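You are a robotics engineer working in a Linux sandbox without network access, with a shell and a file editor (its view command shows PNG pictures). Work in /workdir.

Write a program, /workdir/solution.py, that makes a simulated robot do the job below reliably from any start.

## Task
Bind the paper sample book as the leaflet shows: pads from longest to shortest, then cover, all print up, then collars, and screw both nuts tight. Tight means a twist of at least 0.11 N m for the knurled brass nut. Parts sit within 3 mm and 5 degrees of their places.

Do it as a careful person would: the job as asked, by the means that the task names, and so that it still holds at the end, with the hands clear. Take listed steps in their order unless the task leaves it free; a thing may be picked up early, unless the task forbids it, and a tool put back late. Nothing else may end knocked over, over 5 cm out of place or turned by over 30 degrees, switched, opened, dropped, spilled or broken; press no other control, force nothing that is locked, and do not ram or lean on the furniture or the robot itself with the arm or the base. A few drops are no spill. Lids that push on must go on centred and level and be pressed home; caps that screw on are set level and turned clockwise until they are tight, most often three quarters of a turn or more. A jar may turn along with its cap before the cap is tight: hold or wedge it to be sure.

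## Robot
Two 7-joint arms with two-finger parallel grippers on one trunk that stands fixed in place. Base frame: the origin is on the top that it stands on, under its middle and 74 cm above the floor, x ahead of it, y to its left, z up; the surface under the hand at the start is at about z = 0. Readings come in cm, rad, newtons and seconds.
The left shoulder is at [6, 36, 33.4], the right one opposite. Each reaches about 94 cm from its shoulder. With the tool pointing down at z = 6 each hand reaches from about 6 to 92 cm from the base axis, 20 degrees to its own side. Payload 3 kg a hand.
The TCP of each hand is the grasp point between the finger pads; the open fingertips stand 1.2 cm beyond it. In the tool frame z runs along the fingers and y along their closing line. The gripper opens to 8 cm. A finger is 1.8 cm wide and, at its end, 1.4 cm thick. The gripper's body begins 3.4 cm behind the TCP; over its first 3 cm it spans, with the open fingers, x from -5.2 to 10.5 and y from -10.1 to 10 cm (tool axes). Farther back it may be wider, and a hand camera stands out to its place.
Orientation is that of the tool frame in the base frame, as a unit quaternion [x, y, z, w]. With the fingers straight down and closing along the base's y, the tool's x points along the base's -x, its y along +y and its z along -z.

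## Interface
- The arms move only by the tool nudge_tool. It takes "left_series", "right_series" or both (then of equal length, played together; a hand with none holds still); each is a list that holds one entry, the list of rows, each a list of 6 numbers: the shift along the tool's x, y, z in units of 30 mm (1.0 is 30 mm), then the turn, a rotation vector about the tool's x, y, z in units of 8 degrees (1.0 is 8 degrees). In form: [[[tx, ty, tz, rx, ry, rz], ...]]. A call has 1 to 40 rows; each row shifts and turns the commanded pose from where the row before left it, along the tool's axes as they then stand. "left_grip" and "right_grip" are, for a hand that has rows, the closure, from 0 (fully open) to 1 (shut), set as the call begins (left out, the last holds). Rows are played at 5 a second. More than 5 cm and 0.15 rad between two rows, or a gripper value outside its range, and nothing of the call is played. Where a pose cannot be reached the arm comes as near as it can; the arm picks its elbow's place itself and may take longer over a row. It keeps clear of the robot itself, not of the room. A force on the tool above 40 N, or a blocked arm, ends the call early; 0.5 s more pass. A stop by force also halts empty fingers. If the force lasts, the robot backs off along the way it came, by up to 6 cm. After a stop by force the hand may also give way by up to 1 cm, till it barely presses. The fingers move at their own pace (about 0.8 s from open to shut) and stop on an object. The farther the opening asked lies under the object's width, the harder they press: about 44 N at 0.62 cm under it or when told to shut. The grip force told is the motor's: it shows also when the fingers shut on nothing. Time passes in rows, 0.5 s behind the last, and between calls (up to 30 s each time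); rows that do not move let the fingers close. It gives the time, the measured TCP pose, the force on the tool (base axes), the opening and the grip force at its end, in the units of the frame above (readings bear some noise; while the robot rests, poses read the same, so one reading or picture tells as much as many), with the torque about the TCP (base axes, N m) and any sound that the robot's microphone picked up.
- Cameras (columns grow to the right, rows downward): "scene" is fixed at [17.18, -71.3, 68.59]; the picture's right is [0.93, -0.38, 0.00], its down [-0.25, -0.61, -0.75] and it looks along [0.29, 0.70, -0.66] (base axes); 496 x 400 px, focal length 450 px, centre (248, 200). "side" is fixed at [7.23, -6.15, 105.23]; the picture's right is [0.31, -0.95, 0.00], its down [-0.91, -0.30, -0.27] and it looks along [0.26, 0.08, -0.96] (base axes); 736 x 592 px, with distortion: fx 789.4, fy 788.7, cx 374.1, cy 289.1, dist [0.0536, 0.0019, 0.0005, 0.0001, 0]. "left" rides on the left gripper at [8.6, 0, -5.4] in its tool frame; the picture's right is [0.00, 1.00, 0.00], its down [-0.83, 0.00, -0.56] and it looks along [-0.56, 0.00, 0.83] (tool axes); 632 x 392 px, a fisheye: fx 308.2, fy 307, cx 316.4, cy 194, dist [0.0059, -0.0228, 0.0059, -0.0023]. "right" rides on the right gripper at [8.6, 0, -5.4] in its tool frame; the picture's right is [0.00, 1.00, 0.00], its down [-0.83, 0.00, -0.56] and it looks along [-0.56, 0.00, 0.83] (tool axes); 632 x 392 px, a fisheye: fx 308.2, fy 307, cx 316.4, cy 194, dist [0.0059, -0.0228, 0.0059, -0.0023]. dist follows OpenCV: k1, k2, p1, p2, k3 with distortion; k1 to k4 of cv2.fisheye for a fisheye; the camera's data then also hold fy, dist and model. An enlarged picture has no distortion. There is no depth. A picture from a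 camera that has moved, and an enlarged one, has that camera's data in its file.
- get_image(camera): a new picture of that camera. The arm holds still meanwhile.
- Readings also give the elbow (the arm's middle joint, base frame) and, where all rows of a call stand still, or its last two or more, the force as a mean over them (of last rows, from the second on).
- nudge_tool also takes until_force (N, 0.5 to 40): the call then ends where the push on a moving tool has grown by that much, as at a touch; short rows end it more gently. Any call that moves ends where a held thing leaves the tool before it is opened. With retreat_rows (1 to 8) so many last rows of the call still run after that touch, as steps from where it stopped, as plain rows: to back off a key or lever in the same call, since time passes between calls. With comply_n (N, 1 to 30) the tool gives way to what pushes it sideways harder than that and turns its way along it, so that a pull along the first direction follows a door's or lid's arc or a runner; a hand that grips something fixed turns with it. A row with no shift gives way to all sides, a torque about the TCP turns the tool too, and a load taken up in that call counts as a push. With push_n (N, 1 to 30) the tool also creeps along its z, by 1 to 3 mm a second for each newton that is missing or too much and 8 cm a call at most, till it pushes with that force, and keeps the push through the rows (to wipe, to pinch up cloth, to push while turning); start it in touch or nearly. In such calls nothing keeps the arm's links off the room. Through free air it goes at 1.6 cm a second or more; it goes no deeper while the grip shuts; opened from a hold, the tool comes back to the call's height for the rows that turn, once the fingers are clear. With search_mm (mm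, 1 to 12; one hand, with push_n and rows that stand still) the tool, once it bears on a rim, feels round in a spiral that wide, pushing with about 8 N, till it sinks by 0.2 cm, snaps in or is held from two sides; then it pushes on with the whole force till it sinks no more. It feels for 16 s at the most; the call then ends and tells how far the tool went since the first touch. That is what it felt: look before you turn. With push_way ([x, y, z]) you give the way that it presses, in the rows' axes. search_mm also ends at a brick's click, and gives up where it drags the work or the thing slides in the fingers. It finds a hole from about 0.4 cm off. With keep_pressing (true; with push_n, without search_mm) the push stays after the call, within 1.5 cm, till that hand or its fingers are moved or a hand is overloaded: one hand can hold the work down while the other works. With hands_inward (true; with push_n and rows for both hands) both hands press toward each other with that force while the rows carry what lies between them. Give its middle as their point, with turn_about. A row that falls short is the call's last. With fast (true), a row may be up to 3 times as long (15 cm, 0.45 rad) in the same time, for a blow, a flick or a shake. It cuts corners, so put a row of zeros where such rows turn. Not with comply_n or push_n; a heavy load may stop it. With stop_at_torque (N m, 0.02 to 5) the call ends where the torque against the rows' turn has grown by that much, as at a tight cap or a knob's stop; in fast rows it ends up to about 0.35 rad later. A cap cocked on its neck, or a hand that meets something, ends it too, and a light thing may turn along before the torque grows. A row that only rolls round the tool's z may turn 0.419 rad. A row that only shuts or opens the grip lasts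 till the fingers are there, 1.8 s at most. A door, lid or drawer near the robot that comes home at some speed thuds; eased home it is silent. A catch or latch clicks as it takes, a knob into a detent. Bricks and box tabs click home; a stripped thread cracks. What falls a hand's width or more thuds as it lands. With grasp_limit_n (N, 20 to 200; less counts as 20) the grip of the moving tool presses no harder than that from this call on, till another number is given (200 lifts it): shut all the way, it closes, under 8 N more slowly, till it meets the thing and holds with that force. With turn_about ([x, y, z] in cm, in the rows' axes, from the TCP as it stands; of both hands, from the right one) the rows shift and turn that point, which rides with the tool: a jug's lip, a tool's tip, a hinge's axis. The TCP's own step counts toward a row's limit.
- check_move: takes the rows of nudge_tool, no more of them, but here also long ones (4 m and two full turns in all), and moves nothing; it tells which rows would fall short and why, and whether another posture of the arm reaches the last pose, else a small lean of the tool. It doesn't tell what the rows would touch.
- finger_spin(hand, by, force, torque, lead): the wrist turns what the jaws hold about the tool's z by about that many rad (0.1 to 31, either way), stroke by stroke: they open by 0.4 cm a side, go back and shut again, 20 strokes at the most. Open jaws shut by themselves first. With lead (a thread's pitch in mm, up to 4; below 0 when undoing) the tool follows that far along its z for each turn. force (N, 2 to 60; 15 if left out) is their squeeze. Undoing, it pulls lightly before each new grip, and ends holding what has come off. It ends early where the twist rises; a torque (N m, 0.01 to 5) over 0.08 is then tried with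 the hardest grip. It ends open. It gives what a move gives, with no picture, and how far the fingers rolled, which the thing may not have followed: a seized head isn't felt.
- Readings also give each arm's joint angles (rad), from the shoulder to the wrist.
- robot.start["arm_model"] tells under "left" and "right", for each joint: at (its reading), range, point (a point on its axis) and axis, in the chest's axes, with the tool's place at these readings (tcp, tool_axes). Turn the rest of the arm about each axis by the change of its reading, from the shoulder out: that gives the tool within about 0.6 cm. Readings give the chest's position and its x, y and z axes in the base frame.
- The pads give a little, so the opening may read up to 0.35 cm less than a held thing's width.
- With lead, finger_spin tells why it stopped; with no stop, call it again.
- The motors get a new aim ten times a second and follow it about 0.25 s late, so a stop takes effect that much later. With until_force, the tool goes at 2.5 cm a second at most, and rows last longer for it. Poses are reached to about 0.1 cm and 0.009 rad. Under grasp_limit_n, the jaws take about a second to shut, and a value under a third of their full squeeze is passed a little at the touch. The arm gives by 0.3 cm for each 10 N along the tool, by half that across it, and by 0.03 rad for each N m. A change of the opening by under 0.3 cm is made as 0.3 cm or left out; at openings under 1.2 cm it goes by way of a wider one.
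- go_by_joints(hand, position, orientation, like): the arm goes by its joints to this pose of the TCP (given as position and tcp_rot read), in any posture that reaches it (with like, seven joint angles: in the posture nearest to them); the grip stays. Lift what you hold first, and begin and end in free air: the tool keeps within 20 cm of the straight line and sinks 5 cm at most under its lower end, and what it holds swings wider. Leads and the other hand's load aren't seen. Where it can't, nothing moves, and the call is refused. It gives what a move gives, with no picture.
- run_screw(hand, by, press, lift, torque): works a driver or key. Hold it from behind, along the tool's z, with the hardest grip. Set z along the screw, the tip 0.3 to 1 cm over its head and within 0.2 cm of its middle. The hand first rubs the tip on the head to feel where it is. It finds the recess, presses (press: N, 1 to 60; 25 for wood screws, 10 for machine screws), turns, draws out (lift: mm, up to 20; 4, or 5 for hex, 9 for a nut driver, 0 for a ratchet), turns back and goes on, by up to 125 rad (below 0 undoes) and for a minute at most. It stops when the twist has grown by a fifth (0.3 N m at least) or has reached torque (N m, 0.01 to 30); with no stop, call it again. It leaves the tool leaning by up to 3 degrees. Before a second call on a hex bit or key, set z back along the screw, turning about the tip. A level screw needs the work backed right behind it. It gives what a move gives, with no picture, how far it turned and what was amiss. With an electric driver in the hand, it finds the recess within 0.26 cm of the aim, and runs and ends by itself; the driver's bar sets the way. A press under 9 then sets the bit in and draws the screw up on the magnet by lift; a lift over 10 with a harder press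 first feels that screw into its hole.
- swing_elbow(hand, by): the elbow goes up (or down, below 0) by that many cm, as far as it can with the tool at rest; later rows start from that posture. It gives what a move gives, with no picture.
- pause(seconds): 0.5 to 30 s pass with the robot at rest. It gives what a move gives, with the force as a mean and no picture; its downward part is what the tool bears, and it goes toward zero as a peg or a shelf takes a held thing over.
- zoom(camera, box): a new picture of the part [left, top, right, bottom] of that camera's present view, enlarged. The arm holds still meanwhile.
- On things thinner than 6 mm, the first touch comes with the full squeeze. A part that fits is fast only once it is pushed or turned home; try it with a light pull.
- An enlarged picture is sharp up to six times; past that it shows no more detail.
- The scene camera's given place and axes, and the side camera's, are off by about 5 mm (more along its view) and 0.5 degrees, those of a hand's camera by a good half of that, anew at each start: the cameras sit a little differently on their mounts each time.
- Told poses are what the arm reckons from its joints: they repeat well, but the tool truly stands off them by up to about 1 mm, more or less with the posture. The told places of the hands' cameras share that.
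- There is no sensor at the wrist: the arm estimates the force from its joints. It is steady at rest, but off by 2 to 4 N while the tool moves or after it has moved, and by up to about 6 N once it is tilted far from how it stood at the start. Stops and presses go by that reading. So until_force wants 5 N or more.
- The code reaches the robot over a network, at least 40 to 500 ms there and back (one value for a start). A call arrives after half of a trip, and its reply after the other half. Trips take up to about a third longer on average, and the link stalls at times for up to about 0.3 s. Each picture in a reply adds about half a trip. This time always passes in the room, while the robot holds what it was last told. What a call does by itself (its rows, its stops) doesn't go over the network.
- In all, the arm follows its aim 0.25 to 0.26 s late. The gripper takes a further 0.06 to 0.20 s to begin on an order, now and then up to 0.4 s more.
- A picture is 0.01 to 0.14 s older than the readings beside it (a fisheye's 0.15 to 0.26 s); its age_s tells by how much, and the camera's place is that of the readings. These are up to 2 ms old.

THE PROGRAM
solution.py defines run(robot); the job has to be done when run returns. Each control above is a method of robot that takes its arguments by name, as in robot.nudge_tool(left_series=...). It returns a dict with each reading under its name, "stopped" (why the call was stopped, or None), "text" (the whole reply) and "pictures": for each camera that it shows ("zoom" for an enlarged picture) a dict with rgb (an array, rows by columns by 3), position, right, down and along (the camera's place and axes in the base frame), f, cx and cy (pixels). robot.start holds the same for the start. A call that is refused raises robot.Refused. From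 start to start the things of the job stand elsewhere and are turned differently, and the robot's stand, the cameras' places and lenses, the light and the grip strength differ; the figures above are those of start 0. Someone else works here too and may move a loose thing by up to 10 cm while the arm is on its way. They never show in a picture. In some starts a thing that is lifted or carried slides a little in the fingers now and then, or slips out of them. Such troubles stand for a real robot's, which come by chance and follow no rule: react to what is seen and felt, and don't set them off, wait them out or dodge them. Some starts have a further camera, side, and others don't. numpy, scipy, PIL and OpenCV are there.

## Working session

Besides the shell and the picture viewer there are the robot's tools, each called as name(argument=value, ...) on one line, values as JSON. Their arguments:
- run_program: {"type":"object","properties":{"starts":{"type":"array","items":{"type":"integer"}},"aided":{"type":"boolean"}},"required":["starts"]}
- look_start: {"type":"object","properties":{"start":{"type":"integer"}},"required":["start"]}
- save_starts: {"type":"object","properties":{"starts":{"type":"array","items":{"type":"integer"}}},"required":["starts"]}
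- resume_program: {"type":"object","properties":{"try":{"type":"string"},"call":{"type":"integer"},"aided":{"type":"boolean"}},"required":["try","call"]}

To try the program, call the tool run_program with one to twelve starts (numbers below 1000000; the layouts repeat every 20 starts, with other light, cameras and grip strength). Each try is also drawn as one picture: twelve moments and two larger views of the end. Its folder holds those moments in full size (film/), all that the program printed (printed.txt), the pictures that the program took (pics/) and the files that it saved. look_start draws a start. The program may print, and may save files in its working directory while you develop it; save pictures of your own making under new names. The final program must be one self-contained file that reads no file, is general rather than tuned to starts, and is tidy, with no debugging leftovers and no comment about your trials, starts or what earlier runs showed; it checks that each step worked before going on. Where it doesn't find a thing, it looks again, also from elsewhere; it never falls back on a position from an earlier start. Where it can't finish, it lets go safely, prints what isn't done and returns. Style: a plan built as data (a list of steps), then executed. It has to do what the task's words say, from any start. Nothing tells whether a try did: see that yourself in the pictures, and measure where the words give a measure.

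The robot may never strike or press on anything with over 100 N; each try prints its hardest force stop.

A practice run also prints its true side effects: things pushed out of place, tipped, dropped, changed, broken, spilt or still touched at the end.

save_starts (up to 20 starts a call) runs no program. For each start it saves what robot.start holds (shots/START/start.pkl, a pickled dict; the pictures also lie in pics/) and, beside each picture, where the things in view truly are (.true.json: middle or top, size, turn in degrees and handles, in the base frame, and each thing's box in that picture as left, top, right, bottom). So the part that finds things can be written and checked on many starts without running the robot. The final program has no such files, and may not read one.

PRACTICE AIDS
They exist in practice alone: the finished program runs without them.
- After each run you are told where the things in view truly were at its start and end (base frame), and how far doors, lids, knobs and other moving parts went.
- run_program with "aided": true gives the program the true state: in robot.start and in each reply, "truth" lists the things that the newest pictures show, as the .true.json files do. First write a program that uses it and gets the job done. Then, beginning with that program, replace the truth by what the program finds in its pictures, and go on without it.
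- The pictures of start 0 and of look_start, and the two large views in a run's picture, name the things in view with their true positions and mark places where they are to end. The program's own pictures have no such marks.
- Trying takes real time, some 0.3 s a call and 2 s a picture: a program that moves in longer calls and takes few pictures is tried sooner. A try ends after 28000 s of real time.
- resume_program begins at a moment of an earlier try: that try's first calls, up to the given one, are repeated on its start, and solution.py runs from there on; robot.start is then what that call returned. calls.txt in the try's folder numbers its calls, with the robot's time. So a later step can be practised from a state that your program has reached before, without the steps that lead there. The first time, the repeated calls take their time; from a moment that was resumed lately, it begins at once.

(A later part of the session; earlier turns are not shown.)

```bash
cd /workdir && cat src/f_bench.py
```

```text
# ------------------------------------------------------------------------------------- bench

SURVEY_POSE = Pose((24, 0, 30), pointing_down(0))
PARKING = {"left": Pose((45, 48, 45), pointing_down(0)), "right": Pose((45, -48, 45), pointing_down(0))}
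TABLE_MIDDLE, TABLE_SIZE = np.array([36, 0, 1.5]), (54, 104)
AISLE_X = 36
APPROACH = 3.5


class Bench:
    """What is where on the table, how to get about among it, and how to find it."""

    def __init__(self, robot):
        link = Link(robot)
        self.left = Hand(link, "left", shoulder=(6, 36), middle_yaw=-80)
        self.right = Hand(link, "right", shoulder=(6, -36), middle_yaw=95)
        self.back_board = Thing("back board", Slab(20, SHEET_WIDTH, 0.4), BLACK, MAT_TOP + 0.2)
        self.sheets = [sheet(name, length, 0.6, colour) for name, length, colour in PADS]
        self.sheets.append(sheet("cover", 8.4, 0.3, BLACK))
        self.collars = [Thing("collar", COLLAR, STEEL, COLLAR.half[2]) for _ in POST_OFFSETS]
        self.nuts = [Thing("nut", NUT, BRASS, NUT.half[2]) for _ in POST_OFFSETS]
        self.mat = Thing("mat", Slab(27, 15, MAT_TOP), GREEN, MAT_TOP / 2)
        self.pad_boards, self.cover_board = [pad_board(), pad_board()], cover_board()
        self.leaflet = Thing("leaflet", Slab(42, 29.7, 0.05), WHITE, 0)
        self.supports = [self.mat, *self.pad_boards, self.cover_board]
        self.things = [*self.supports, self.leaflet, self.back_board, *self.sheets, *self.collars, *self.nuts]
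        self.book = self.overview = None
        self.back_board.bound = True
        top = -POST_LENGTH - 2 * self.back_board.half[2]
        for layer in (self.back_board, *self.sheets):
            layer.seat = Pose(top * Z - layer.mouth)
            top += 2 * layer.half[2]
        for y, collar, nut in zip(POST_OFFSETS, self.collars, self.nuts):
            collar.seat, nut.seat = Pose((0, y, top) - collar.mouth), Pose((0, y, -NUT_SLIP_ON) - nut.mouth)

    def set_book(self, pose):
        self.book = pose
        for thing in self.things:
            if thing.bound:
                thing.pose = pose @ thing.seat

    # Getting about

    def blocks(self, *ignored):
        ignored += (self.left.load, self.right.load)
        blocks = [block for thing in self.things if thing.pose and thing not in ignored for block in thing.blocks()]
        posts = POST_OFFSETS if self.book else ()
        return blocks + [Block(self.book @ Pose(y * Y), np.array([0.25, 0.25, 0]), 0.25) for y in posts]

    def has_room(self, tool, opening, thing=None, padding=0.3):
        """Whether the hand fits in at this pose, its fingers on either side of the thing."""
        blocks = self.blocks(thing)
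        return (distances(blocks, tool @ np.vstack(finger_parts(opening)), padding).min() > 0.07
                and distances(blocks, tool @ HAND_BODY, 0.3).min() > 0.05)

    @staticmethod
    def in_aisle(pose, height):
        return Pose((AISLE_X, pose.p[1], height), pose.R)

    def can_reach(self, hand, tool):
        return hand.reaches(self.in_aisle(tool, max(tool.p[2], 10)), tool.shifted(APPROACH * Z), tool)

    def routes(self, start, goal):
        """Ways from one pose to another, short and low ones first."""
        routes = [[goal]]
        for height in (6, 8, 10, 12, 15, 20, 32):
            if height >= min(start.p[2], goal.p[2]):
                up, down = (pose.at_height(max(height, pose.p[2])) for pose in (start, goal))
                out, back = self.in_aisle(start, height), self.in_aisle(goal, height)
                routes += [[*via, goal] for via in ([up, down], [out, down], [up, back], [out, back],
                                                    [up, out, back, down])]
        return sorted(routes, key=lambda route: max(pose.p[2] for pose in route) + sum(
            np.linalg.norm(b.p - a.p) for a, b in zip([start, *route], route)))

    def travel(self, hand, goal, opening=None):
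        """Take the hand, with its load, to the goal by a way that is clear."""
        points = [HAND_BODY, *finger_parts(hand.opening), *finger_parts(opening or hand.opening)]
        points = np.vstack(points + ([hand.hold @ hand.load.grid] if hand.load else []))
        blocks = self.blocks()

        def clearance(poses):
            return distances(blocks, np.array([pose @ points for pose in poses]), 0.3).min()

        needed = min(1.0, clearance([hand.aim, goal]) - 0.1)
        clear = (route for route in self.routes(hand.aim, goal) if clearance(hand.path(route, 1.5)) >= needed)
        for route in itertools.islice(clear, 10):
            if hand.reaches(*route):
                with_pauses = [pose for corner in route for pose in (corner, corner)]
                hand.move(*with_pauses, step=2.5 if hand.load else 4.0, opening=opening)
                return
        raise Setback(f"the {hand.side} hand has no clear way")

    def park(self, hand):
        if np.linalg.norm(hand.aim.p - PARKING[hand.side].p) > 2:
            self.travel(hand, PARKING[hand.side])
            hand.keep_posture()

    def stand_over(self, hand, point, spot, yaw):
        """Bring the hand to where the point lies at this spot of the tool's frame, or as nearly as it can."""
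        for pitch, rise, swing in itertools.product((0, 25, -15), (0, 4), (0, -20, 20, -60, -100)):
            R = pointing_down(yaw + swing, pitch)
            tool = Pose(point - R @ spot + rise * Z, R)
            if self.has_room(tool.shifted(-Z), FULL_OPENING, padding=1) and hand.reaches(self.in_aisle(tool, 15), tool):
                self.travel(hand, tool)
                return
        raise Setback(f"the {hand.side} hand cannot get a view")

    # Finding the large things

    def survey(self):
        """Look over the whole table from above, and bring the places of the large things up to date."""
        self.park(self.right)
        self.travel(self.left, SURVEY_POSE, opening=1.5)
        self.left.keep_posture()
        self.overview = self.left.look()
        for thing in self.sheets:
            if not thing.bound:
                thing.pose = self.spot(thing)
        if self.cover_board.pose is None:
            cover = self.sheets[-1].pose.at_height(self.cover_board.height)
            self.cover_board.pose = max((pose @ Pose(-COVER_SLOT * X) for pose in (cover, end_for_end(cover))),
                                        key=lambda pose: self.overview.colour_contrast(self.cover_board, pose))
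        for support in self.supports:
            support.pose = self.spot(support, hidden_by=self.sheets + self.supports, good=0.45)
        self.find_leaflet()
        self.find_book()

    def spot(self, thing, hidden_by=(), good=0.8):
        """The pose of a flat thing in the overview: where it last was or, failing that, anywhere."""
        def merit(match):
            return match.score + 0.6 * view.colour_contrast(thing, match.pose) - thing.doubt(match.pose)

        view = self.overview.without(other.pose @ other.corners for other in hidden_by
                                     if other.pose and other is not thing)
        matches = [fit([view], thing.shape, thing.pose, LYING_FLAT, 0.6)] if thing.pose else []
        if not matches or merit(matches[0]) < good:
            chart = view.from_above(TABLE_MIDDLE, TABLE_SIZE, 4.5)
            turns = [level((*view.camera.p[:2], thing.height), yaw) for yaw in range(0, 180, 3)]
            matches += [fit([view], thing.shape, start.pose @ Pose(slide * X), LYING_FLAT, 0.6)
                        for start in search(chart, thing.shape, turns, thing.colour, count=3, apart=2.5)
                        for slide in (-0.9, 0, 0.9)]
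        best = max(matches, key=merit)
        if merit(best) < 0.3:
            raise Setback(f"the {thing.name} is not to be seen")
        if thing.pose and abs(wrap(best.pose.yaw - thing.pose.yaw)) > 90:
            return end_for_end(best.pose)
        return best.pose

    def find_leaflet(self):
        """The leaflet leans back from the far side of the table; its foot gives it away."""
        if self.leaflet.pose is None:
            foot, slope = Slab(42, 3, 0.05), turn(X, LEAFLET_SLOPE)
            far_side = TABLE_MIDDLE + TABLE_SIZE[0] / 3 * X
            turns = [Pose(far_side, turn(Z, yaw) @ slope).at_height(1.5 * slope[2, 1]) for yaw in range(-110, -69, 2)]
            feet = search(self.overview.from_above(TABLE_MIDDLE, TABLE_SIZE, 4.5), foot, turns, WHITE, count=6, apart=1.5)
            starts = [match.pose @ Pose((self.leaflet.half[1] - 1.5) * Y) for match in feet]
        else:
            starts = [self.leaflet.pose]
        self.leaflet.pose = best_of(fit([self.overview], self.leaflet.shape, start, LYING_FLAT, 1.0)
                                    for start in starts).pose

    def find_book(self):
        if self.book and self.match_posts(self.left, self.book, play=0.8).score > 0.55:
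            return
        top = [layer for layer in (self.back_board, *self.sheets) if layer.bound][-1]
        outline = self.spot(top)
        guesses = [(pose @ top.seat.inverse).at_height(TIP_HEIGHT) for pose in (outline, end_for_end(outline))]
        match = best_of(self.match_posts(self.left, guess, play=2.0) for guess in guesses)
        if match.score < 0.4:
            raise Setback("the posts are not to be seen")
        self.set_book(match.pose)

    def posts_in_sight(self):
        """What shows of the posts' upper ends just now."""
        return Group(*[(NUT, nut.seat.p) if nut.bound else (post_tip(0.9 if collar.bound else THREAD_LENGTH), y * Y)
                       for y, collar, nut in zip(POST_OFFSETS, self.collars, self.nuts)])

    def match_posts(self, hand, guess, play, depth=0.0):
        """Find the posts within `play` cm of the guess and within `depth` cm along the line of sight."""
        shape = self.posts_in_sight()
        view = hand.look(guess @ box_corners(shape.half + play / 2))
        if hand.load:
            view.cover(hand.pose @ hand.hold @ hand.load.corners)
        ray = unit(guess.p - view.camera.p)
        poses = [guess] + [level(guess.p + d * ray, guess.yaw + swing)
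                           for d in np.arange(-depth, depth + 0.1, 0.25) for swing in (0, -3, 3, -7, 7)]
        return identify([view], shape, poses, (0.5, 0.5, depth + FIXED, FIXED, FIXED, 3), play, good=0.75)

    def locate_posts(self, hand):
        match = self.match_posts(hand, self.book, play=1.5, depth=0 if self.nuts[0].bound else 0.25)
        if match.score < 0.5 or abs(match.pose.p[2] - TIP_HEIGHT) > 0.4:
            raise Setback("the posts are not where they were")
        self.set_book(match.pose)

    def calibrate(self, hand):
        """Seen from all round, the posts show how the hand's camera is shifted on its mount."""
        facing = self.book.yaw - (180 if hand is self.left else 0)
        rows, offsets, yaws = [], [], []
        for swing in (100, 35, -35, -100):
            self.stand_over(hand, self.book.p, (2, 0, 4), facing + swing)
            match = self.match_posts(hand, self.book, play=2.0, depth=1.0)
            if match.score < 0.55:
                raise Setback("the posts are not where they were")
            rows.append(np.hstack([(hand.pose @ hand.mount).R, -np.eye(3)[:, :2]]))
            offsets.append(TIP_HEIGHT * Z - match.pose.p)
            yaws.append(match.pose.yaw)
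        rows, offsets = np.vstack(rows), np.concatenate(offsets)
        solution = np.linalg.lstsq(rows, offsets, rcond=None)[0]
        if np.abs(rows @ solution - offsets).max() > 0.15:
            raise Setback("the views of the posts disagree")
        hand.mount, hand.calibrated = hand.mount @ Pose(solution[:3]), True
        self.set_book(level((*solution[3:], TIP_HEIGHT), yaws[1]))

    # Finding the loose parts

    def refine(self, thing, views, poses, play):
        """Fit a loose part in any attitude; if it may as well be lying flat on what is under it, take it so."""
        free = identify(views, thing.shape, poses, LOOSE, play, good=0.75)
        flat = fit(views, thing.shape, level(free.pose.p, free.pose.yaw), LEVEL, 0.25)
        if flat.score < free.score - 0.06:
            return free
        under = surface_heights(self.blocks(thing), flat.pose @ (thing.grid * (0.3 if thing.is_round else 0.8)))
        resting = flat.pose.at_height(under.max() + thing.half[2])
        return Match(resting, flat.score) if abs(resting.p[2] - flat.pose.p[2]) < 0.4 else flat

    def find_sheet(self, thing):
        """Spot the sheet in the overview, then enlarge it to tell its ends apart and see how it lies."""
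        outline = self.spot(thing)
        view = self.left.look(outline @ (thing.corners * 1.15))
        matches = [self.refine(thing, [view], leanings(pose), play=1.5) for pose in (outline, end_for_end(outline))]
        matches.append(self.refine(thing, [view], [end_for_end(best_of(matches).pose)], play=0.5))
        pose = max(matches, key=lambda match: match.score + holes_shown(view, thing, match.pose)).pose
        lengths = {other: fit([view], other.shape, pose @ Pose((thing.half[0] - other.half[0]) * X), LOOSE, 0.25).score
                   for other in self.sheets if abs(other.half[0] - thing.half[0]) < 1}
        if holes_shown(view, thing, pose) < 0.42 or lengths[thing] < max(0.45, max(lengths.values()) - 0.06):
            thing.mirages.append(outline.p)
            raise Setback(f"what looked like the {thing.name} is something else")
        thing.pose = pose

    def refit_boards(self, views, near):
        """Take the exact places of the boards near a point from close views."""
        for board in (*self.pad_boards, self.cover_board):
            if (np.abs(board.pose.inverse @ near)[:2] < board.half[:2] + 4).all():
                board.pose = fit(views, board.shape, board.pose, (0.2, 0.2, FIXED, FIXED, FIXED, 0.5), 0.5).pose

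    def lying_at(self, part, views, view, pose):
        """Fits of a collar or nut that one of the views shows at this pose, at each height where it might rest."""
        blocks = self.blocks(self.leaflet, *self.collars, *self.nuts)
        ray = (pose.p - view.camera.p) / (pose.p - view.camera.p)[2]
        for ground in {0.0, *(round(block.pose.p[2] + block.half[2], 1) for block in blocks)}:
            there = pose.shifted(ray * (ground + part.depth(pose.R) - pose.p[2]))
            if np.abs(surface_heights(blocks, there.p + 1.5 * part.grid) - ground).min() < 0.1:
                yield fit(views, part.shape, there, ROUGHLY, 0.25)

    def sightings(self, kinds, middle):
        """Look at a stretch of the table from above and aslant; lists what might be a collar or nut there."""
        printed = [thing.pose @ thing.corners for thing in (self.leaflet, *self.sheets) if not thing.bound]
        tiles, pictures = (middle - 4.5 * Y, middle + 4.5 * Y), []
        for spot in ((1, 0, 16), (-5, 0, 9)):
            self.stand_over(self.left, middle, spot, 0)
            pictures.append([self.left.look(tile + box_corners((8.5, 5.5, 0))).without(printed) for tile in tiles])
        for tile, views in zip(tiles, zip(*pictures)):
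            for view, kind in itertools.product(views, kinds):
                patch = view.from_above(tile, (20, 12), 18)
                for start in search(patch, kind.shape, attitudes(kind.shape, tile), kind.colour, count=4, apart=1.3):
                    for match in self.lying_at(kind, views, view, start.pose):
                        yield kind.shape, Match(match.pose, match.score + 0.25 * start.score - kind.doubt(match.pose))

    def places_taken(self, parts):
        return [other.pose.p for other in self.collars + self.nuts if other.pose and other not in parts]

    def sweep_for(self, parts, near, stretches):
        """Search for collars and nuts, stretch by stretch and nearest first, until each has a convincing place."""
        kinds = {part.shape: part for part in parts}.values()
        middle = self.cover_board.pose.at_height(0.7).p
        middles = [middle + (x, y, 0) for x in (0, -17) for y in (-9, 9, -27, 27)]
        sightings, found = [], {}
        for middle in sorted(middles, key=lambda middle: np.linalg.norm(middle - near))[:stretches]:
            sightings += self.sightings(kinds, middle)
            found = share_out(parts, sightings, self.places_taken(parts))
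            if len(found) == len(parts) and min(match.score for match in found.values()) > 0.66:
                break
        for part in parts:
            part.pose = found[part].pose if part in found else None

    def examine(self, part):
        """Take two close views of the place where a collar or nut is thought to be."""
        near, views, surroundings = part.pose.p, [], []
        for spot in ((-2, -2, 7), (1, 4, 6)):
            self.stand_over(self.left, near, spot, 0)
            views.append(self.left.look(near + box_corners((1.5, 1.5, 1))))
            surroundings.append(self.left.look())
        self.refit_boards(surroundings, near)
        matches = [identify(views, part.shape, [part.pose], LOOSE, play=0.8, good=0.75)]
        for view in views if matches[0].score < 0.75 else ():
            patch = view.from_above(near, (5, 5), 24)
            for start in likeliest(patch, part.shape, attitudes(part.shape, near, thorough=True), part.colour)[:6]:
                matches += self.lying_at(part, views, view, start.pose)
        found = share_out([part], [(part.shape, match) for match in matches], self.places_taken([part]))
        return self.refine(part, views, [found[part].pose], play=0.3) if found else Match(part.pose, 0.0)

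    def find_small_part(self, part):
        """Make sure of a collar's or nut's place; where it is not there, search for it and try again."""
        near = (part.pose or self.cover_board.pose).p
        for _ in range(5):
            if part.pose is None:
                self.sweep_for([part], near, stretches=8)
            if part.pose:
                expected, match = part.pose, self.examine(part)
                part.pose = match.pose if match.score > 0.58 else None
                if part.pose is None:
                    part.mirages.append(expected.p)
                elif np.linalg.norm(match.pose.p - expected.p) < 0.8:
                    return
        raise Setback(f"a {part.name} is not to be found")


def end_for_end(pose):
    return pose @ Pose(R=turn(Z, 180))


def leanings(pose):
    """The pose of a sheet, and ways in which it might instead lie propped on something."""
    return [pose] + [pose @ Pose(R=turn(axis, angle)) for axis in (X, Y) for angle in (-30, -12, 12, 30)]


def attitudes(shape, point, thorough=False):
    """Ways in which a collar or nut may lie at this point."""
    tilts = (25, 47, 68, 90) if thorough else (47, 90) if shape is COLLAR else (90,)
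    turns = [np.eye(3)] + ([turn(Y, 180)] if shape is NUT else [])
    turns += [turn(Z, yaw) @ turn(Y, tilt) for tilt in tilts
              for yaw in range(0, 180 if shape is COLLAR and tilt == 90 else 360, 20)]
    return [Pose(point, R) for R in turns]


def share_out(parts, sightings, taken):
    """Give each part the best sighting of its shape that is not at a place already taken."""
    found, taken = {}, list(taken)
    for shape, match in sorted(sightings, key=lambda sighting: -sighting[1].score):
        wanting = [part for part in parts if part.shape is shape and part not in found]
        if wanting and match.score > 0.45 and all(np.linalg.norm(match.pose.p - p) > 1.4 for p in taken):
            found[wanting[0]] = match
            taken.append(match.pose.p)
    return found
```

```bash
cd /workdir && sed -n 1,260p src/g_job.py
```

```text
# ---------------------------------------------------------------------------------- handling

Grasp = namedtuple("Grasp", "cost hold width opening")
Grasp.__doc__ = "A way to take a thing: its pose in the tool, its width there, and the fingers' opening on the way in."

GRIP_FORCE = 32
PITCHES = (0, 10, 20, 30, 40, 50, -10, -25)


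def sheet_grasps(thing, offsets, facings):
    """Across the sheet at these offsets from its middle, the camera toward its holes (180) or away (0)."""
    depths = ((min(0.35, 1.5 * thing.half[2]), 0), (0.1, 0.6), (-0.12, 1.2))
    best_view = np.clip(4 * (thing.mouth[0] - 4), 0, 18)
    for offset, facing, pitch, (depth, shallowness), opening in itertools.product(
            offsets, facings, PITCHES, depths, (7.0, 6.3)):
        R = pointing_down(facing, pitch)
        ahead = turn(Z, facing) @ -X
        p = offset * X - 0.9 * np.sin(np.radians(pitch)) * ahead + (finger_drop(pitch) - depth - thing.half[2]) * Z
        cost = abs(offset - 0.4) / 3 + abs(pitch - best_view) / 40 + shallowness + (7 - opening) / 2
        yield Grasp(cost, Pose(p, R).inverse, SHEET_WIDTH, opening)


def upright_grasps(part):
    """From straight above, so that the grooves in the fingers centre the collar or nut."""
    heights = (0.18, 0.35) if part.shape is COLLAR else (0.4, 0.65, 0.95)
    for yaw, height, play in itertools.product(range(-190, 41, 10), heights, (1.0, 0.55)):
        tool = Pose(part.pose.p + (FINGER_REACH + height - part.half[2]) * Z, pointing_down(yaw))
        cost = abs(yaw) / 200 + 2 * (height - heights[0]) + (1 - play)
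        yield Grasp(cost, tool.inverse @ level(part.pose.p, 0), 2 * part.half[0], 2 * part.half[0] + play)


def shifting_grasps(part):
    """All ways to pinch a collar or nut. Best are those from which the hand, by pitching, can stand it up."""
    for yaw, pitch in itertools.product(heading(part.pose.R[:, 2]) + np.arange(0, 360, 15), PITCHES):
        R = pointing_down(yaw, pitch).T @ part.pose.R
        sides = [part.shape.contacts(side * R[1]) @ R.T for side in (1, -1)]
        width, askew = np.ptp(np.vstack(sides)[:, 1]), 45 - abs(angle_between(R[:, 2], Y) % 90 - 45)
        cost = part.unrest(pointing_down(0, righting_pitch(part, R)) @ R) / 12 + askew / 15 + abs(pitch) / 100
        for x, z in itertools.product(np.linspace(-0.75, 0.75, 7), np.linspace(0.45, 1.45, 5)):
            inside = min(np.minimum(FINGER_HALF_WIDTH - np.abs(points[:, 0] + x), FINGER_REACH - points[:, 2] - z).max()
                         for points in sides)
            for play in (1.0, 0.55) if inside > 0.28 else ():
                yield Grasp(cost + 2 * x ** 2 + 2 * (z - 0.4) ** 2 + (1 - play), Pose((x, 0, z), R), width, width + play)


def righting_pitch(part, R):
    """The pitch at which to set down a collar or nut that has these axes in the tool."""
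    return min(range(-25, 51, 5), key=lambda pitch: part.unrest(pointing_down(0, pitch) @ R) + abs(pitch) / 10)


class Handler(Bench):
    """Picking things up and putting them down."""

    def choose_grasp(self, hand, thing, grasps, destinations):
        """The best grasp with room for the hand, from which it can also get to one of the destinations."""
        def reachable(tool):
            key = tuple(np.round(np.r_[tool.p[:2] / 1.5, rotvec(tool.R) * 8]))
            if key not in known:
                known[key] = self.can_reach(hand, tool)
            return known[key]

        def cost(option):
            grasp, _, tightness = option
            repeats = sum(np.abs(grasp.hold.R - tried.R).max() < 0.1 for tried in thing.tried_grasps)
            return grasp.cost + tightness + 0.3 * repeats + hand.strain(thing.pose @ grasp.hold.inverse)

        known = {}
        options = [(grasp, *room) for grasp in grasps for room in ((0.45, 0), (0.2, 0.5), (0.05, 1.5))]
        for grasp, padding, _ in sorted(options, key=cost):
            tool = thing.pose @ grasp.hold.inverse
            if self.has_room(tool, grasp.opening, thing, padding) and reachable(tool):
                if any(reachable(goal) for goal in itertools.islice(destinations(thing, grasp.hold), 4)):
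                    return grasp
        return None

    def pick_up(self, hand, thing, grasp):
        self.travel(hand, (thing.pose @ grasp.hold.inverse).shifted(APPROACH * Z), opening=grasp.opening)
        self.last_look(hand, thing)
        tool = thing.pose @ grasp.hold.inverse
        if not self.has_room(tool.shifted(0.1 * Z), grasp.opening, thing, padding=0):
            raise Setback(f"there is no room for the fingers at the {thing.name}")
        thing.tried_grasps.append(grasp.hold)
        hand.settle(tool.shifted(1.6 * Z), tolerance=0.1)
        short = hand.feel(hand.aim.shifted(-1.6 * Z))
        if short > 0.35:
            raise Setback(f"the fingers landed on something beside the {thing.name}")
        if short:
            hand.move(hand.aim.shifted(0.12 * Z))
        hand.close(GRIP_FORCE)
        if not -0.45 < hand.opening - grasp.width < 0.2:
            hand.open(grasp.opening)
            raise Setback(f"the fingers did not close on the {thing.name}")
        hand.load, hand.hold = thing, grasp.hold
        threaded = np.linalg.norm((self.book.inverse @ thing.pose @ thing.mouth - thing.seat @ thing.mouth)[:2]) < 0.5
        lift = TIP_HEIGHT + 1 - (thing.pose @ thing.mouth)[2] if threaded else 0
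        hand.move(hand.aim.shifted(max(lift, APPROACH) * Z), step=0.8)

    def last_look(self, hand, thing):
        """Just above the thing, make sure that it is still there and take its exact place."""
        if thing.is_round:
            view = hand.look(thing.pose.p + box_corners((1.5, 1.5, 1)))
            match = identify([view], thing.shape, [thing.pose], (0.5, 0.5) + (FIXED,) * 4, play=0.8, good=0.65)
        else:
            view = hand.look()
            match = self.refine(thing, [view], [thing.pose], play=1.2)
            self.refit_boards([view], thing.pose.p)
        if match.score < 0.45:
            raise Setback(f"the {thing.name} is no longer where it was")
        thing.pose = match.pose

    def check_load(self, hand):
        """Measure how the load sits in the fingers; it may have slid or pivoted. Gives the picture."""
        thing, tool = hand.load, hand.pose
        held = tool @ hand.hold
        if thing.is_round:
            view = hand.look(held.p + box_corners((1, 1, 1)))
        else:
            front = thing.grid[(hand.hold @ thing.grid)[:, 0] > -1.5]
            view = hand.look(held @ front)
        pivot = tool @ (0, 0, 0.8)
        poses = [held.turned(turn(tool.R[:, 1], angle), pivot) for angle in (0, -4, 4, -9, 9, -15, 15, -24, 24)]
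        freedom = (0.4, 0.1, 0.4, FIXED, 6, FIXED) if thing.is_round else (0.5, 0.1, 0.4, 1, 6, 1)
        match = identify([view], thing.shape, poses, freedom, play=1.2, good=0.65, axes=tool.R)
        if match.score < 0.4:
            raise Setback(f"the {thing.name} sits askew in the fingers")
        hand.hold = tool.inverse @ match.pose
        return view

    def resting_places(self, thing, hold):
        """Tool poses at which a thing, held like this, can be left lying tidily; the nearest first."""
        return self.open_spots(thing, hold) if thing.is_round else self.vacant_slots(thing, hold)

    def open_spots(self, part, hold):
        """On the emptied pad boards, a tipped part lying lengthwise so that the hand can pitch freely over it."""
        pitch = righting_pitch(part, hold.R)
        turns = [pointing_down(yaw, pitch) for yaw in sorted(range(-180, 180, 15), key=abs)]
        turns = [R for R in turns if part.unrest(R @ hold.R) < TOPPLING_LEAN or abs((R @ hold.R)[1, 2]) < 0.14][:12]
        spots = [board.pose @ (x, y, BOARD_TOP / 2) for board in self.pad_boards for x in (-3, 3) for y in (-7.3, 7.3)]
        for spot in sorted(spots, key=lambda spot: np.linalg.norm(spot - part.pose.p)):
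            if all(self.has_room(Pose(spot + 2 * Z, pointing_down(0, extreme)), 3.0, part) for extreme in (-25, 50)):
                for R in turns[:2]:
                    height = max(finger_drop(pitch), part.depth(R @ hold.R) - (R @ hold.p)[2]) + spot[2] + 0.12
                    tool = Pose(spot - R @ hold.p, R).at_height(height)
                    if self.has_room(tool, 3.2, part):
                        yield tool

    def vacant_slots(self, thing, hold):
        blocks = self.blocks(thing)
        slots = [level(board.pose @ (x, 0, 0), board.pose.yaw + swing) for board in self.pad_boards
                 for x in MIDDLE_SLOTS for swing in (90, -90) if abs(wrap(board.pose.yaw + swing - self.book.yaw)) < 90]
        for slot in sorted(slots, key=lambda slot: np.linalg.norm(slot.p - thing.pose.p)):
            tool = slot.at_height(thing.height) @ hold.inverse
            vacant = surface_heights(blocks, slot @ (1.1 * thing.grid)).max() < RAIL_TOP + 0.1
            if vacant and self.has_room(tool.shifted(0.2 * Z), 7.0, thing, padding=0.1):
                yield tool

    def put_down(self, hand):
        thing = hand.load
        places = itertools.islice(self.resting_places(thing, hand.hold), 8)
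        tool = next((tool for tool in places if self.can_reach(hand, tool)), None)
        if tool is None:
            raise Setback(f"there is no place to put the {thing.name} down")
        self.travel(hand, tool.shifted(APPROACH * Z))
        hand.move(tool.shifted(1.2 * Z), step=0.8)
        hand.feel(tool.shifted(0.05 * Z))
        hand.open(hand.opening + 1.4)
        left_at = tool @ hand.hold
        thing.pose = Pose(left_at.p) if thing.is_round else left_at
        hand.move(hand.aim.shifted(APPROACH * Z), step=0.8)

    def rearrange(self, thing, grasps):
        """Move a thing that lies awkwardly to where the left hand can take it as it needs to."""
        for hand, other in ((self.left, self.right), (self.right, self.left)):
            self.park(other)
            grasp = self.choose_grasp(hand, thing, grasps, self.resting_places)
            if grasp:
                if not hand.calibrated:
                    self.calibrate(hand)
                self.pick_up(hand, thing, grasp)
                self.check_load(hand)
                self.put_down(hand)
                return
        raise Setback(f"neither hand can get at the {thing.name}")

    def clear_hands(self):
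        """Put down whatever is held, and raise both hands out of the way."""
        for hand in (self.left, self.right):
            if not hand.load and hand.read("gripper_force") > 5:
                hand.open(min(1.3 * hand.opening, FULL_OPENING))
            heights = [z for z in (14, 11, 8) if z > hand.aim.p[2]]
            raised = next((pose for pose in map(hand.aim.at_height, heights) if hand.reaches(pose)), None)
            if raised:
                hand.move(raised, step=0.8)
            if hand.load:
                self.put_down(hand)


# ----------------------------------------------------------------------------------- binding

ENTRY_DEPTH = 0.9
STROKE = 50
NUT_CLEAR, NUT_LIGHT_GRIP, NUT_HARD_GRIP = 2.3, 1.5, 0.0
TIGHT = 0.11
TWIST_MARGIN = 0.03
TRIAL_TURN = 6
STACK_GIVE = 0.08


class Binder(Handler):
    """The steps of the job. Each begins with a fresh look, so that it can be repeated after a setback."""

    def get_bearings(self):
        for hand in (self.right, self.left):
            if self.book is None and hand.aim.p[2] < 32:
                hand.move(hand.aim.at_height(33))
        self.survey()
        self.calibrate(self.left)
        self.survey()
        self.sweep_for(self.collars + self.nuts, self.cover_board.pose.p, stretches=3)

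    def over_seat(self, thing, hold, height):
        """The tool pose that holds the thing level over its seat, with its mouth at this height over the tips."""
        target = self.book @ thing.seat.at_height(height + thing.half[2])
        if not thing.is_round:
            return target @ hold.inverse
        R = pointing_down(self.book.yaw - 90 + (STROKE if thing.shape is NUT else -STROKE) * 0.8)
        R = aligning(R @ hold.R[:, 2], Z) @ R
        return Pose(target.p - R @ hold.p, R)

    def release_pose(self, thing, hold):
        """As low over the seat as the fingers can go."""
        tool = self.over_seat(thing, hold, (thing.seat @ thing.mouth)[2])
        overhang = (self.book @ thing.seat @ thing.mouth)[2] - (tool @ finger_parts(0)[0])[:, 2].min()
        return tool.shifted(max(overhang + 0.2, 0) * Z)

    def seat_places(self, thing, hold):
        tool = self.release_pose(thing, hold)
        return [tool] if thing.is_round or self.has_room(tool, 7.2, thing) else []

    def load_height(self):
        """How far the mouth of the left hand's load is over the tips."""
        return (self.book.inverse @ self.left.pose @ self.left.hold @ self.left.load.mouth)[2]

    def sight_posts(self):
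        """Hold the load beside the posts, where the camera sees past it, and measure both."""
        hand, thing = self.left, self.left.load
        above = self.over_seat(thing, hand.hold, 0.9 + 0.9 * self.nuts[0].bound)
        ahead = unit(above.R[:, 0] * (1, 1, 0))
        tips = self.book @ box_corners((0.4, 2.2, 0.45)) - 0.45 * Z
        for back, aside in ((2.4, 0), (3.4, 0), (4.5, 0), (5.5, 0), (0, 6.8), (0, -6.8)):
            tool = above.shifted(aside * above.R[:, 1] - back * ahead)
            view = hand.lens_at(tool)
            view.cover(tool @ hand.hold @ thing.corners)
            if view.sees(tips).all() and hand.reaches(self.in_aisle(tool, tool.p[2]), tool):
                self.travel(hand, tool)
                view = self.check_load(hand)
                if not thing.is_round and holes_shown(view, thing, hand.pose @ hand.hold) < 0.45:
                    raise Setback(f"the holes of the {thing.name} are not at this end")
                self.locate_posts(hand)
                return
```

```bash
cd /workdir && sed -n 260,510p src/g_job.py; cat src/z_debug.py
```

```text
                return
        raise Setback(f"the {thing.name} hides the posts")

    def enter(self, depth):
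        """Bring the load down over the posts' tips by this much."""
        hand, thing = self.left, self.left.load
        for miss in ((0, 0), (0, 0), (0.12, 0), (-0.12, 0), (0, 0.12), (0, -0.12)):
            self.sight_posts()
            above = self.over_seat(thing, hand.hold, 0.4).shifted(self.book.R[:, :2] @ miss)
            hand.move(above.at_height(hand.aim.p[2]), step=1.5)
            hand.settle(above, hand.hold @ thing.mouth)
            hand.feel(hand.aim.shifted(-(0.4 + depth) * Z), step=0.08)
            self.check_load(hand)
            if self.load_height() < -0.6 * depth:
                return
            hand.move(hand.aim.shifted((1 + depth) * Z), step=0.4)
        raise Setback(f"the {thing.name} will not go onto the posts")

    def pass_shoulder(self):
        """A hole's rim catches where the thread meets the shank, so ease the load past it with a slight sway."""
        hand, thing = self.left, self.left.load
        for _ in range(4):
            drop = self.load_height() + THREAD_LENGTH + 0.3
            rows = np.arange(1, 33)
            hand.play([hand.aim.shifted(0.13 * np.sin(row * np.pi / 4) * self.book.R[:, 0] - drop * row / 32 * Z)
                       for row in rows])
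            self.check_load(hand)
            if self.load_height() < -THREAD_LENGTH - 0.15:
                return
            hand.settle(self.over_seat(thing, hand.hold, -ENTRY_DEPTH), hand.hold @ thing.mouth)
        raise Setback(f"the {thing.name} sticks on the posts")

    def slide_on(self):
        """Thread the sheet or collar that the left hand holds, let go of it at its seat and see that it lies there."""
        hand, thing = self.left, self.left.load
        self.enter(ENTRY_DEPTH)
        self.pass_shoulder()
        release = hand.aim.at_height(self.release_pose(thing, hand.hold).p[2])
        if hand.feel(release, step=0.25, force=8) > 0.6:
            raise Setback(f"the {thing.name} does not slide down the posts")
        self.let_go_and_check()

    def let_go_and_check(self):
        hand, thing = self.left, self.left.load
        hand.open(2 * thing.half[1] + (0.8 if thing.is_round else 1.6))
        thing.pose = self.book @ thing.seat
        raised = hand.aim.shifted(APPROACH * Z)
        hand.move(raised, raised, step=0.8)
        if thing.is_round:
            view = hand.look(thing.pose.p + box_corners((1.5, 1.5, 1)))
            match = identify([view], thing.shape, [thing.pose], (0.1, 0.1, 0.5, 1, 1, FIXED), play=0.8, good=0.6)
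        else:
            match = self.refine(thing, [hand.look()], [thing.pose], play=0.8)
        thing.pose = match.pose
        if match.score < 0.4 or not self.confirm_seated(thing):
            raise Setback(f"the {thing.name} did not settle in its place")

    def confirm_seated(self, thing):
        off = self.book.inverse @ thing.pose @ thing.mouth - thing.seat @ thing.mouth
        level_enough = (thing.lean(thing.pose.R) < 12 if thing.is_round else
                        thing.pose.tilt < 4.5 and abs(wrap(thing.pose.yaw - self.book.yaw)) < 5)
        thing.bound = bool(np.hypot(*off[:2]) < 0.5 and abs(off[2]) < 0.25 and level_enough)
        self.set_book(self.book)
        return thing.bound

    def add_sheet(self, index):
        thing = self.sheets[index]
        for _ in range(3):
            self.survey()
            self.find_sheet(thing)
            if self.confirm_seated(thing):
                return
            grasps = sheet_grasps(thing, (0, 0.7, -0.7, 1.4, -1.4), [180])
            grasp = self.choose_grasp(self.left, thing, grasps, self.seat_places)
            if grasp:
                self.pick_up(self.left, thing, grasp)
                self.slide_on()
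                return
            reach = thing.half[0] - 1
            self.rearrange(thing, list(sheet_grasps(thing, np.linspace(-reach, reach, int(reach) * 2 + 1), [180, 0])))
        raise Setback(f"the {thing.name} cannot be taken the right way round")

    def fetch(self, part):
        """Get a collar or nut upright into the left hand. False if it turns out to be in its place already."""
        for _ in range(4):
            self.survey()
            self.find_small_part(part)
            if self.confirm_seated(part):
                return False
            if part.lean(part.pose.R) < 8:
                part.pose = Pose(part.pose.p)
                grasp = self.choose_grasp(self.left, part, upright_grasps(part), self.seat_places)
                if grasp:
                    self.pick_up(self.left, part, grasp)
                    return True
            self.rearrange(part, list(shifting_grasps(part)))
        raise Setback(f"the {part.name} cannot be stood upright")

    def add_collar(self, index):
        if self.fetch(self.collars[index]):
            self.slide_on()

    def add_nut(self, index):
        if self.fetch(self.nuts[index]):
            self.enter(NUT_SLIP_ON + 0.05)
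            self.let_go_and_check()

    def astride_book(self):
        """The right hand's pose with a finger on either side of the book's far end, well away from the nuts."""
        height = self.book.p[2] - TIP_HEIGHT + MAT_TOP + 0.25 + finger_drop(-25)
        return Pose(self.book @ (-17.6 * X), pointing_down(self.book.yaw, -25)).at_height(height)

    def steady_book(self):
        """Set the right hand astride the book, so that it cannot turn along with a nut."""
        hand = self.right
        if np.linalg.norm(hand.aim.p - self.astride_book().p) < 1.5:
            return
        self.survey()
        self.stand_over(self.left, self.book.p, (2, 0, 4), self.book.yaw - 90)
        self.travel(hand, self.astride_book().shifted(5 * Z), opening=FULL_OPENING)
        self.locate_posts(self.left)
        hand.settle(self.astride_book().shifted(2.5 * Z), tolerance=0.15)
        if hand.feel(hand.aim.shifted(-2.5 * Z)) > 0.3:
            raise Setback("the right hand landed on the book")

    def around_nut(self, index, yaw):
        """The left hand's pose for turning a nut; within the stroke its fingers miss the other one."""
        middle = self.book @ self.collars[index].seat.p + (COLLAR.half[2] + NUT.half[2]) * Z
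        return Pose(middle + 0.85 * Z, pointing_down(self.book.yaw - 90 + yaw))

    def hover_over_nut(self, index, yaw):
        self.travel(self.left, self.around_nut(index, yaw).shifted(APPROACH * Z), opening=NUT_CLEAR)

    def gap_under_nut(self, index):
        """Look at a nut from two sides; gives how far it is off its collar, below 0 once it squeezes the pads."""
        hand, nut, views = self.left, self.nuts[index], []
        for yaw in (-STROKE, STROKE):
            self.hover_over_nut(index, yaw)
            self.locate_posts(hand)
            views.append(hand.look(nut.pose.p + box_corners((1.5, 1.5, 1))))
        match = identify(views, NUT, [nut.pose], (0.3, 0.3, 0.4, 2, 2, FIXED), play=0.8, good=0.7)
        if match.score < 0.5:
            raise Setback("the nut is not to be seen on its post")
        nut.seat = nut.seat.at_height(match.pose.p[2] - self.book.p[2])
        return (nut.seat @ nut.mouth - self.collars[index].seat.p)[2] - COLLAR.half[2]

    def reach_for_nut(self, index):
        hand = self.left
        self.hover_over_nut(index, STROKE)
        self.locate_posts(hand)
        tool = self.around_nut(index, STROKE)
        hand.settle(tool.shifted(2.2 * Z))
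        if hand.feel(hand.aim.shifted(-2.2 * Z), step=0.25) > 0.3:
            raise Setback("the fingers landed on a nut")

    def leave_nut(self):
        self.left.move(self.left.aim.shifted(APPROACH * Z), step=1.2)

    def run_nut_down(self, index):
        """Spin a nut down onto its collar, with a grip so light that it slips once the nut is snug."""
        hand, nut = self.left, self.nuts[index]
        advance = THREAD_PITCH * 2 * STROKE / 360
        self.steady_book()
        for _ in range(4):
            gap = self.gap_under_nut(index)
            if gap < 0.06:
                return
            self.reach_for_nut(index)
            for _ in range(round((gap + STACK_GIVE) / advance)):
                hand.roll(2 * STROKE, NUT_LIGHT_GRIP)
                hand.roll(-2 * STROKE, NUT_CLEAR)
                nut.seat = nut.seat.shifted(-advance * Z)
            self.leave_nut()
        raise Setback("the nut does not go down")

    def try_twist(self):
        """Give the nut a short, hard twist. The torque that goes as the fingers open is what it stood."""
        hand = self.left
        hand.roll(TRIAL_TURN, NUT_HARD_GRIP)
        twisting = hand.read("moment")[2]
        hand.open(NUT_CLEAR)
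        return twisting - hand.read("moment")[2]

    def tighten_nut(self, index):
        """Turn the nut with the hardest grip until it has twice stood the twist asked for, and one stroke more."""
        hand, twists = self.left, []
        self.steady_book()
        self.hover_over_nut(index, STROKE)
        self.right.close(20)
        if abs(self.right.opening - SHEET_WIDTH) > 0.4:
            raise Setback("the right hand has no hold of the book")
        self.reach_for_nut(index)
        for _ in range(12):
            hand.roll(2 * STROKE - 3 * TRIAL_TURN, NUT_HARD_GRIP)
            hand.open(NUT_CLEAR)
            if sum(twist >= TIGHT + TWIST_MARGIN for twist in twists) >= 2:
                self.right.open(FULL_OPENING)
                self.leave_nut()
                print(f"The {POST_NAMES[index]} nut stood a twist of {max(twists):.2f} N m.")
                self.nuts[index].seat = self.nuts[index].seat.shifted(-STACK_GIVE * Z)
                return
            twists += [self.try_twist() for _ in range(3)]
            hand.roll(-2 * STROKE, NUT_CLEAR)
        raise Setback("the nut does not come tight")

    def withdraw(self):
        self.clear_hands()
        self.park(self.right)
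        self.park(self.left)

    def carry_out(self, step):
        for attempt in range(ATTEMPTS):
            try:
                if attempt:
                    self.clear_hands()
                step.action(self, *step.arguments)
                return True
            except Setback as setback:
                print(f"{step.title}: {setback}")
        return False


# -------------------------------------------------------------------------------------- plan

Step = namedtuple("Step", "title action arguments")

ATTEMPTS = 6
SHEET_NAMES = [name for name, _, _ in PADS] + ["cover"]
POST_NAMES = ["first", "second"]
PLAN = [
    Step("find the parts", Binder.get_bearings, ()),
    *[Step(f"put on the {name}", Binder.add_sheet, (i,)) for i, name in enumerate(SHEET_NAMES)],
    *[Step(f"put on the {name} collar", Binder.add_collar, (i,)) for i, name in enumerate(POST_NAMES)],
    *[Step(f"put on the {name} nut", Binder.add_nut, (i,)) for i, name in enumerate(POST_NAMES)],
    *[Step(f"run the {name} nut down", Binder.run_nut_down, (i,)) for i, name in enumerate(POST_NAMES)],
    *[Step(f"tighten the {name} nut", Binder.tighten_nut, (i,)) for i, name in enumerate(POST_NAMES)],
    Step("take the hands away", Binder.withdraw, ()),
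]


def run(robot):
    binder = Binder(robot)
    for index, step in enumerate(PLAN):
        if not binder.carry_out(step):
            binder.carry_out(PLAN[-1])
            print("Not done:", "; ".join(step.title for step in PLAN[index:]))
            return
    print("The book is bound and both nuts are tight.")


# ======================= development appendix =======================
import os, pickle, sys, time, traceback
_CFG = dict(resume=None, stop=None, pics=True, skip=(), limit=7200)
#CFG#
_LOG = open('log.txt', 'w'); _T0 = time.time(); _S = dict(calls=0, pic=0, binder=None)
os.makedirs('dbg', exist_ok=True)
def _f(v, n=2): return '[' + ' '.join(('%.*f' % (n, x)) for x in np.ravel(v)) + ']'
def _log(*a): print(*a, file=_LOG, flush=True)
def _who(skip=2):
    f = sys._getframe(skip); names = []
    while f and len(names) < 3:
        n = f.f_code.co_name
        if not n.startswith(('_', '<')) and n not in ('call', 'drive', 'play', 'move', 'best_of', 'carry_out', 'run'): names.append(n)
        f = f.f_back
    return '<'.join(names)
_call0 = Link.call
def _call(self, control, **a):
    if time.time() - _S.get('t1', time.time()) > _CFG['limit']: raise _Stop
    try: r = _call0(self, control, **a)
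    except Setback as e:
        _log('  REFUSED', control, str(e)[:300]); raise
    _S['calls'] += 1
    if control == 'check_move':
        if 'fall short' in r['text']: _log('  chk-no', _who(), r['text'][22:110].replace('\n', ' '))
    elif control in ('zoom', 'get_image'):
        if 'truth' in r: _S['truth'] = r['truth']
    else:
        h = a.get('hand') or ('left' if 'left_series' in a else 'right')
        R = Rotation.from_quat(r[h + '_tcp_rot']).as_matrix()
        _log('  #%d %s %s t%.1f r%.0f %s y%.0f p%.0f o%.2f/%.0f F%s M%s' % (_S['calls'], h[0], _who(), r['clock'], time.time() - _S.setdefault('t1', time.time()), _f(r[h + '_position']), wrap(heading(R[:, 1]) - 90), np.degrees(np.arcsin(R[2, 0])),
             r[h + '_opening'], r[h + '_gripper_force'], _f(r[h + '_force'], 0), _f(r[h + '_moment'])), ('STOP ' + r['stopped'][:90]) if r['stopped'] else '', r.get('sound') or '',
             ' | '.join(l for l in r['text'].splitlines() if not l.startswith(('left_', 'right_', 'chest', 'clock')))[:500] if control == 'finger_spin' or 'stop_at_torque' in a else '', _f(r[h + '_joint angles']) if 'travel' in _who() or control == 'go_by_joints' else '')
    return r
Link.call = _call
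def _draw(view, shape, pose, text):
    im = view.rgb[..., ::-1].copy()
    for u in view.drawn(shape, pose)[1]: cv2.circle(im, (int(u[0] * 16), int(u[1] * 16)), 14, (255, 0, 255), -1, cv2.LINE_AA, 4)
    cv2.putText(im, text, (3, 16), 0, 0.55, (0, 0, 0), 4); cv2.putText(im, text, (3, 16), 0, 0.55, (255, 255, 255), 1)
    return im
def _near(pose):
    T = [t for t in _S.get('truth') or [] if 'leaflet' not in t['name']]
    if not T: return ''
    t = min(T, key=lambda t: np.linalg.norm(pose.p - t['centre']))
    return 'vs %s %s y%.0f T%s' % (t['name'][:12], _f(pose.p - t['centre']), t['yaw'], t['tilt'])
def _report(tag, views, shape, m, dt, extra=None):
    _S['pic'] += 1
    _log('  fit%03d %s s%.2f %s y%.1f T%.1f %.1fs' % (_S['pic'], tag, m.score, _f(m.pose.p), m.pose.yaw, m.pose.tilt, dt), _near(m.pose) if not isinstance(shape, Group) else '')
    if _CFG['pics']:
        cv2.imwrite('dbg/%03d_%s.jpg' % (_S['pic'], tag.split('<')[0]), np.hstack([_draw(v, shape, m.pose, '%d %s %.2f' % (_S['pic'], tag[:30], m.score)) for v in views]))
        vs = [dict(rgb=cv2.imencode('.jpg', v.rgb, [1, 96])[1], free=cv2.imencode('.png', v.free)[1], p=v.camera.p, R=v.camera.R, focal=v.focal, centre=v.centre, dist=v.dist) for v in views]
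        sd = ('slab', shape.half, shape.holes) if isinstance(shape, Slab) else ('nut' if shape is NUT else 'collar',) if isinstance(shape, Turned) else ('group', [(s.z, s.r, s is NUT, o) for s, o in shape.members])
        pickle.dump(dict(views=vs, shape=sd, pose=(m.pose.p, m.pose.R), score=m.score, extra=extra, truth=_S.get('truth')), open('dbg/%03d.pkl' % _S['pic'], 'wb'))
_identify0 = identify
def identify(views, shape, poses, freedom, play, good, axes=np.eye(3)):
    t = time.time(); m = _identify0(views, shape, poses, freedom, play, good, axes)
    _report(_who(), views, shape, m, time.time() - t, dict(poses=[(p.p, p.R) for p in poses], freedom=freedom, play=play, good=good, axes=axes)); return m
def _wrap(cls, name, after):
    f0 = getattr(cls, name)
    def _w(self, *a, **k):
        t = time.time(); r = f0(self, *a, **k); after(self, a, r, time.time() - t); return r
    setattr(cls, name, _w)
def _after_survey(b, a, r, dt):
    _S['pic'] += 1; im = b.overview.rgb[..., ::-1].copy(); im = cv2.resize(im, None, fx=2, fy=2)
    for t in b.things:
        if t.pose:
            for u in b.overview.drawn(t.shape, t.pose)[1] * 2 + 0.5: cv2.circle(im, (int(u[0] * 16), int(u[1] * 16)), 12, (255, 0, 255), -1, cv2.LINE_AA, 4)
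    cv2.imwrite('dbg/%03d_survey.jpg' % _S['pic'], im)
    _log('  survey%03d %.1fs' % (_S['pic'], dt), ' '.join('%s%s%.0f' % (t.name[0], _f(t.pose.p[:2], 1), t.pose.yaw) for t in b.supports + [b.leaflet]), 'book', _f(b.book.p), '%.1f' % b.book.yaw)
_wrap(Bench, 'survey', _after_survey)
_wrap(Bench, 'refit_boards', lambda b, a, r, dt: _log('  boards', [(_f(t.pose.p[:2]), round(t.pose.yaw, 1)) for t in (*b.pad_boards, b.cover_board)]))
_wrap(Bench, 'calibrate', lambda b, a, r, dt: _log('  calibrated', a[0].side, _f(a[0].mount.p), _f(b.book.p)))
_wrap(Bench, 'refine', lambda b, a, r, dt: _log('  refined', a[0].name, '%.2f' % r.score, _f(r.pose.p), 'y%.1f T%.1f' % (r.pose.yaw, r.pose.tilt)))
_wrap(Bench, 'sweep_for', lambda b, a, r, dt: _log('  swept %.0fs' % dt, [(p.name, _f(p.pose.p), round(p.pose.tilt)) if p.pose else None for p in a[0]]))
_share0 = share_out
def share_out(parts, sightings, taken):
    r = _share0(parts, sightings, taken); _log('  share', [(p.name, round(m.score, 2), _f(m.pose.p, 1)) for p, m in r.items()]); return r
_wrap(Handler, 'choose_grasp', lambda b, a, r, dt: _log('  grasp %.1fs' % dt, a[0].side, a[1].name, r and ('cost %.2f' % r.cost, _f(r.hold.inverse.p), 'pitch %.0f' % np.degrees(np.arcsin((a[1].pose @ r.hold.inverse).R[2, 0])), _f(r.hold.R[:, 2]), round(r.opening, 2))))
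_wrap(Handler, 'check_load', lambda b, a, r, dt: _log('  hold', _f(a[0].hold.p), 'mouth', _f(b.book.inverse @ a[0].pose @ a[0].hold @ a[0].load.mouth)))
_wrap(Binder, 'try_twist', lambda b, a, r, dt: _log('  TWIST %.2f' % r))
_wrap(Binder, 'gap_under_nut', lambda b, a, r, dt: _log('  GAP', a[0], '%.2f' % r, [(_f(t['centre']), t['yaw']) for t in _S.get('truth') or [] if 'nut' in t['name'] or 'back' in t['name']]))
def _plain(o):
    if isinstance(o, Pose): return ('P', o.p, o.R)
    return o
def _unplain(o): return Pose(o[1], o[2]) if isinstance(o, tuple) and o and isinstance(o[0], str) and o[0] == 'P' else o
def _save(b, i):
    st = dict(index=i, calls=_S['calls'], book=_plain(b.book), things=[(_plain(t.pose), _plain(t.seat), t.bound) for t in b.things],
              hands=[{k: _plain(getattr(h, k)) for k in ('aim', 'lens', 'mount', 'calibrated', 'posture')} for h in (b.left, b.right)])
    pickle.dump(st, open('state%02d.pkl' % i, 'wb'))
_carry0 = Binder.carry_out
class _Stop(Exception): pass
def _carry(self, step):
    i = PLAN.index(step)
    if _S.get('state'):
        st = _S['state']
        if i < st['index']: return True
        _S['state'] = None; _S['calls'] = st['calls']; self.book = _unplain(st['book'])
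        for t, (p, s, bd) in zip(self.things, st['things']): t.pose, t.seat, t.bound = _unplain(p), _unplain(s), bd
        for h, d in zip((self.left, self.right), st['hands']):
            for k, v in d.items(): setattr(h, k, _unplain(v))
        if '_experiment' in globals(): _experiment(self); raise _Stop
    if i in _CFG['skip']: return True
    if _CFG['stop'] is not None and i >= _CFG['stop']: raise _Stop
    _save(self, i); _log('== STEP %d %s calls %d clock %.0f real %.0f' % (i, step.title, _S['calls'], self.left.link.reading['clock'], time.time() - _T0))
    return _carry0(self, step)
Binder.carry_out = _carry
_sb0 = Setback.__init__
def _sb(self, *a): _sb0(self, *a); _log('!! SETBACK', *a)
Setback.__init__ = _sb
_run0 = run
def run(robot):
    if _CFG['resume']:
        _S['state'] = pickle.load(open('/workdir/runs/' + _CFG['resume'], 'rb'))
        robot.start['pictures'] = {s: h['lens'] for s, h in zip(('left', 'right'), _S['state']['hands'])}
    try: _run0(robot)
    except _Stop: pass
    except Exception:
        _log(traceback.format_exc()); raise
    import resource; _log('== END real %.0f rss %d MB' % (time.time() - _S.get('t1', _T0), resource.getrusage(0).ru_maxrss / 1024))
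```

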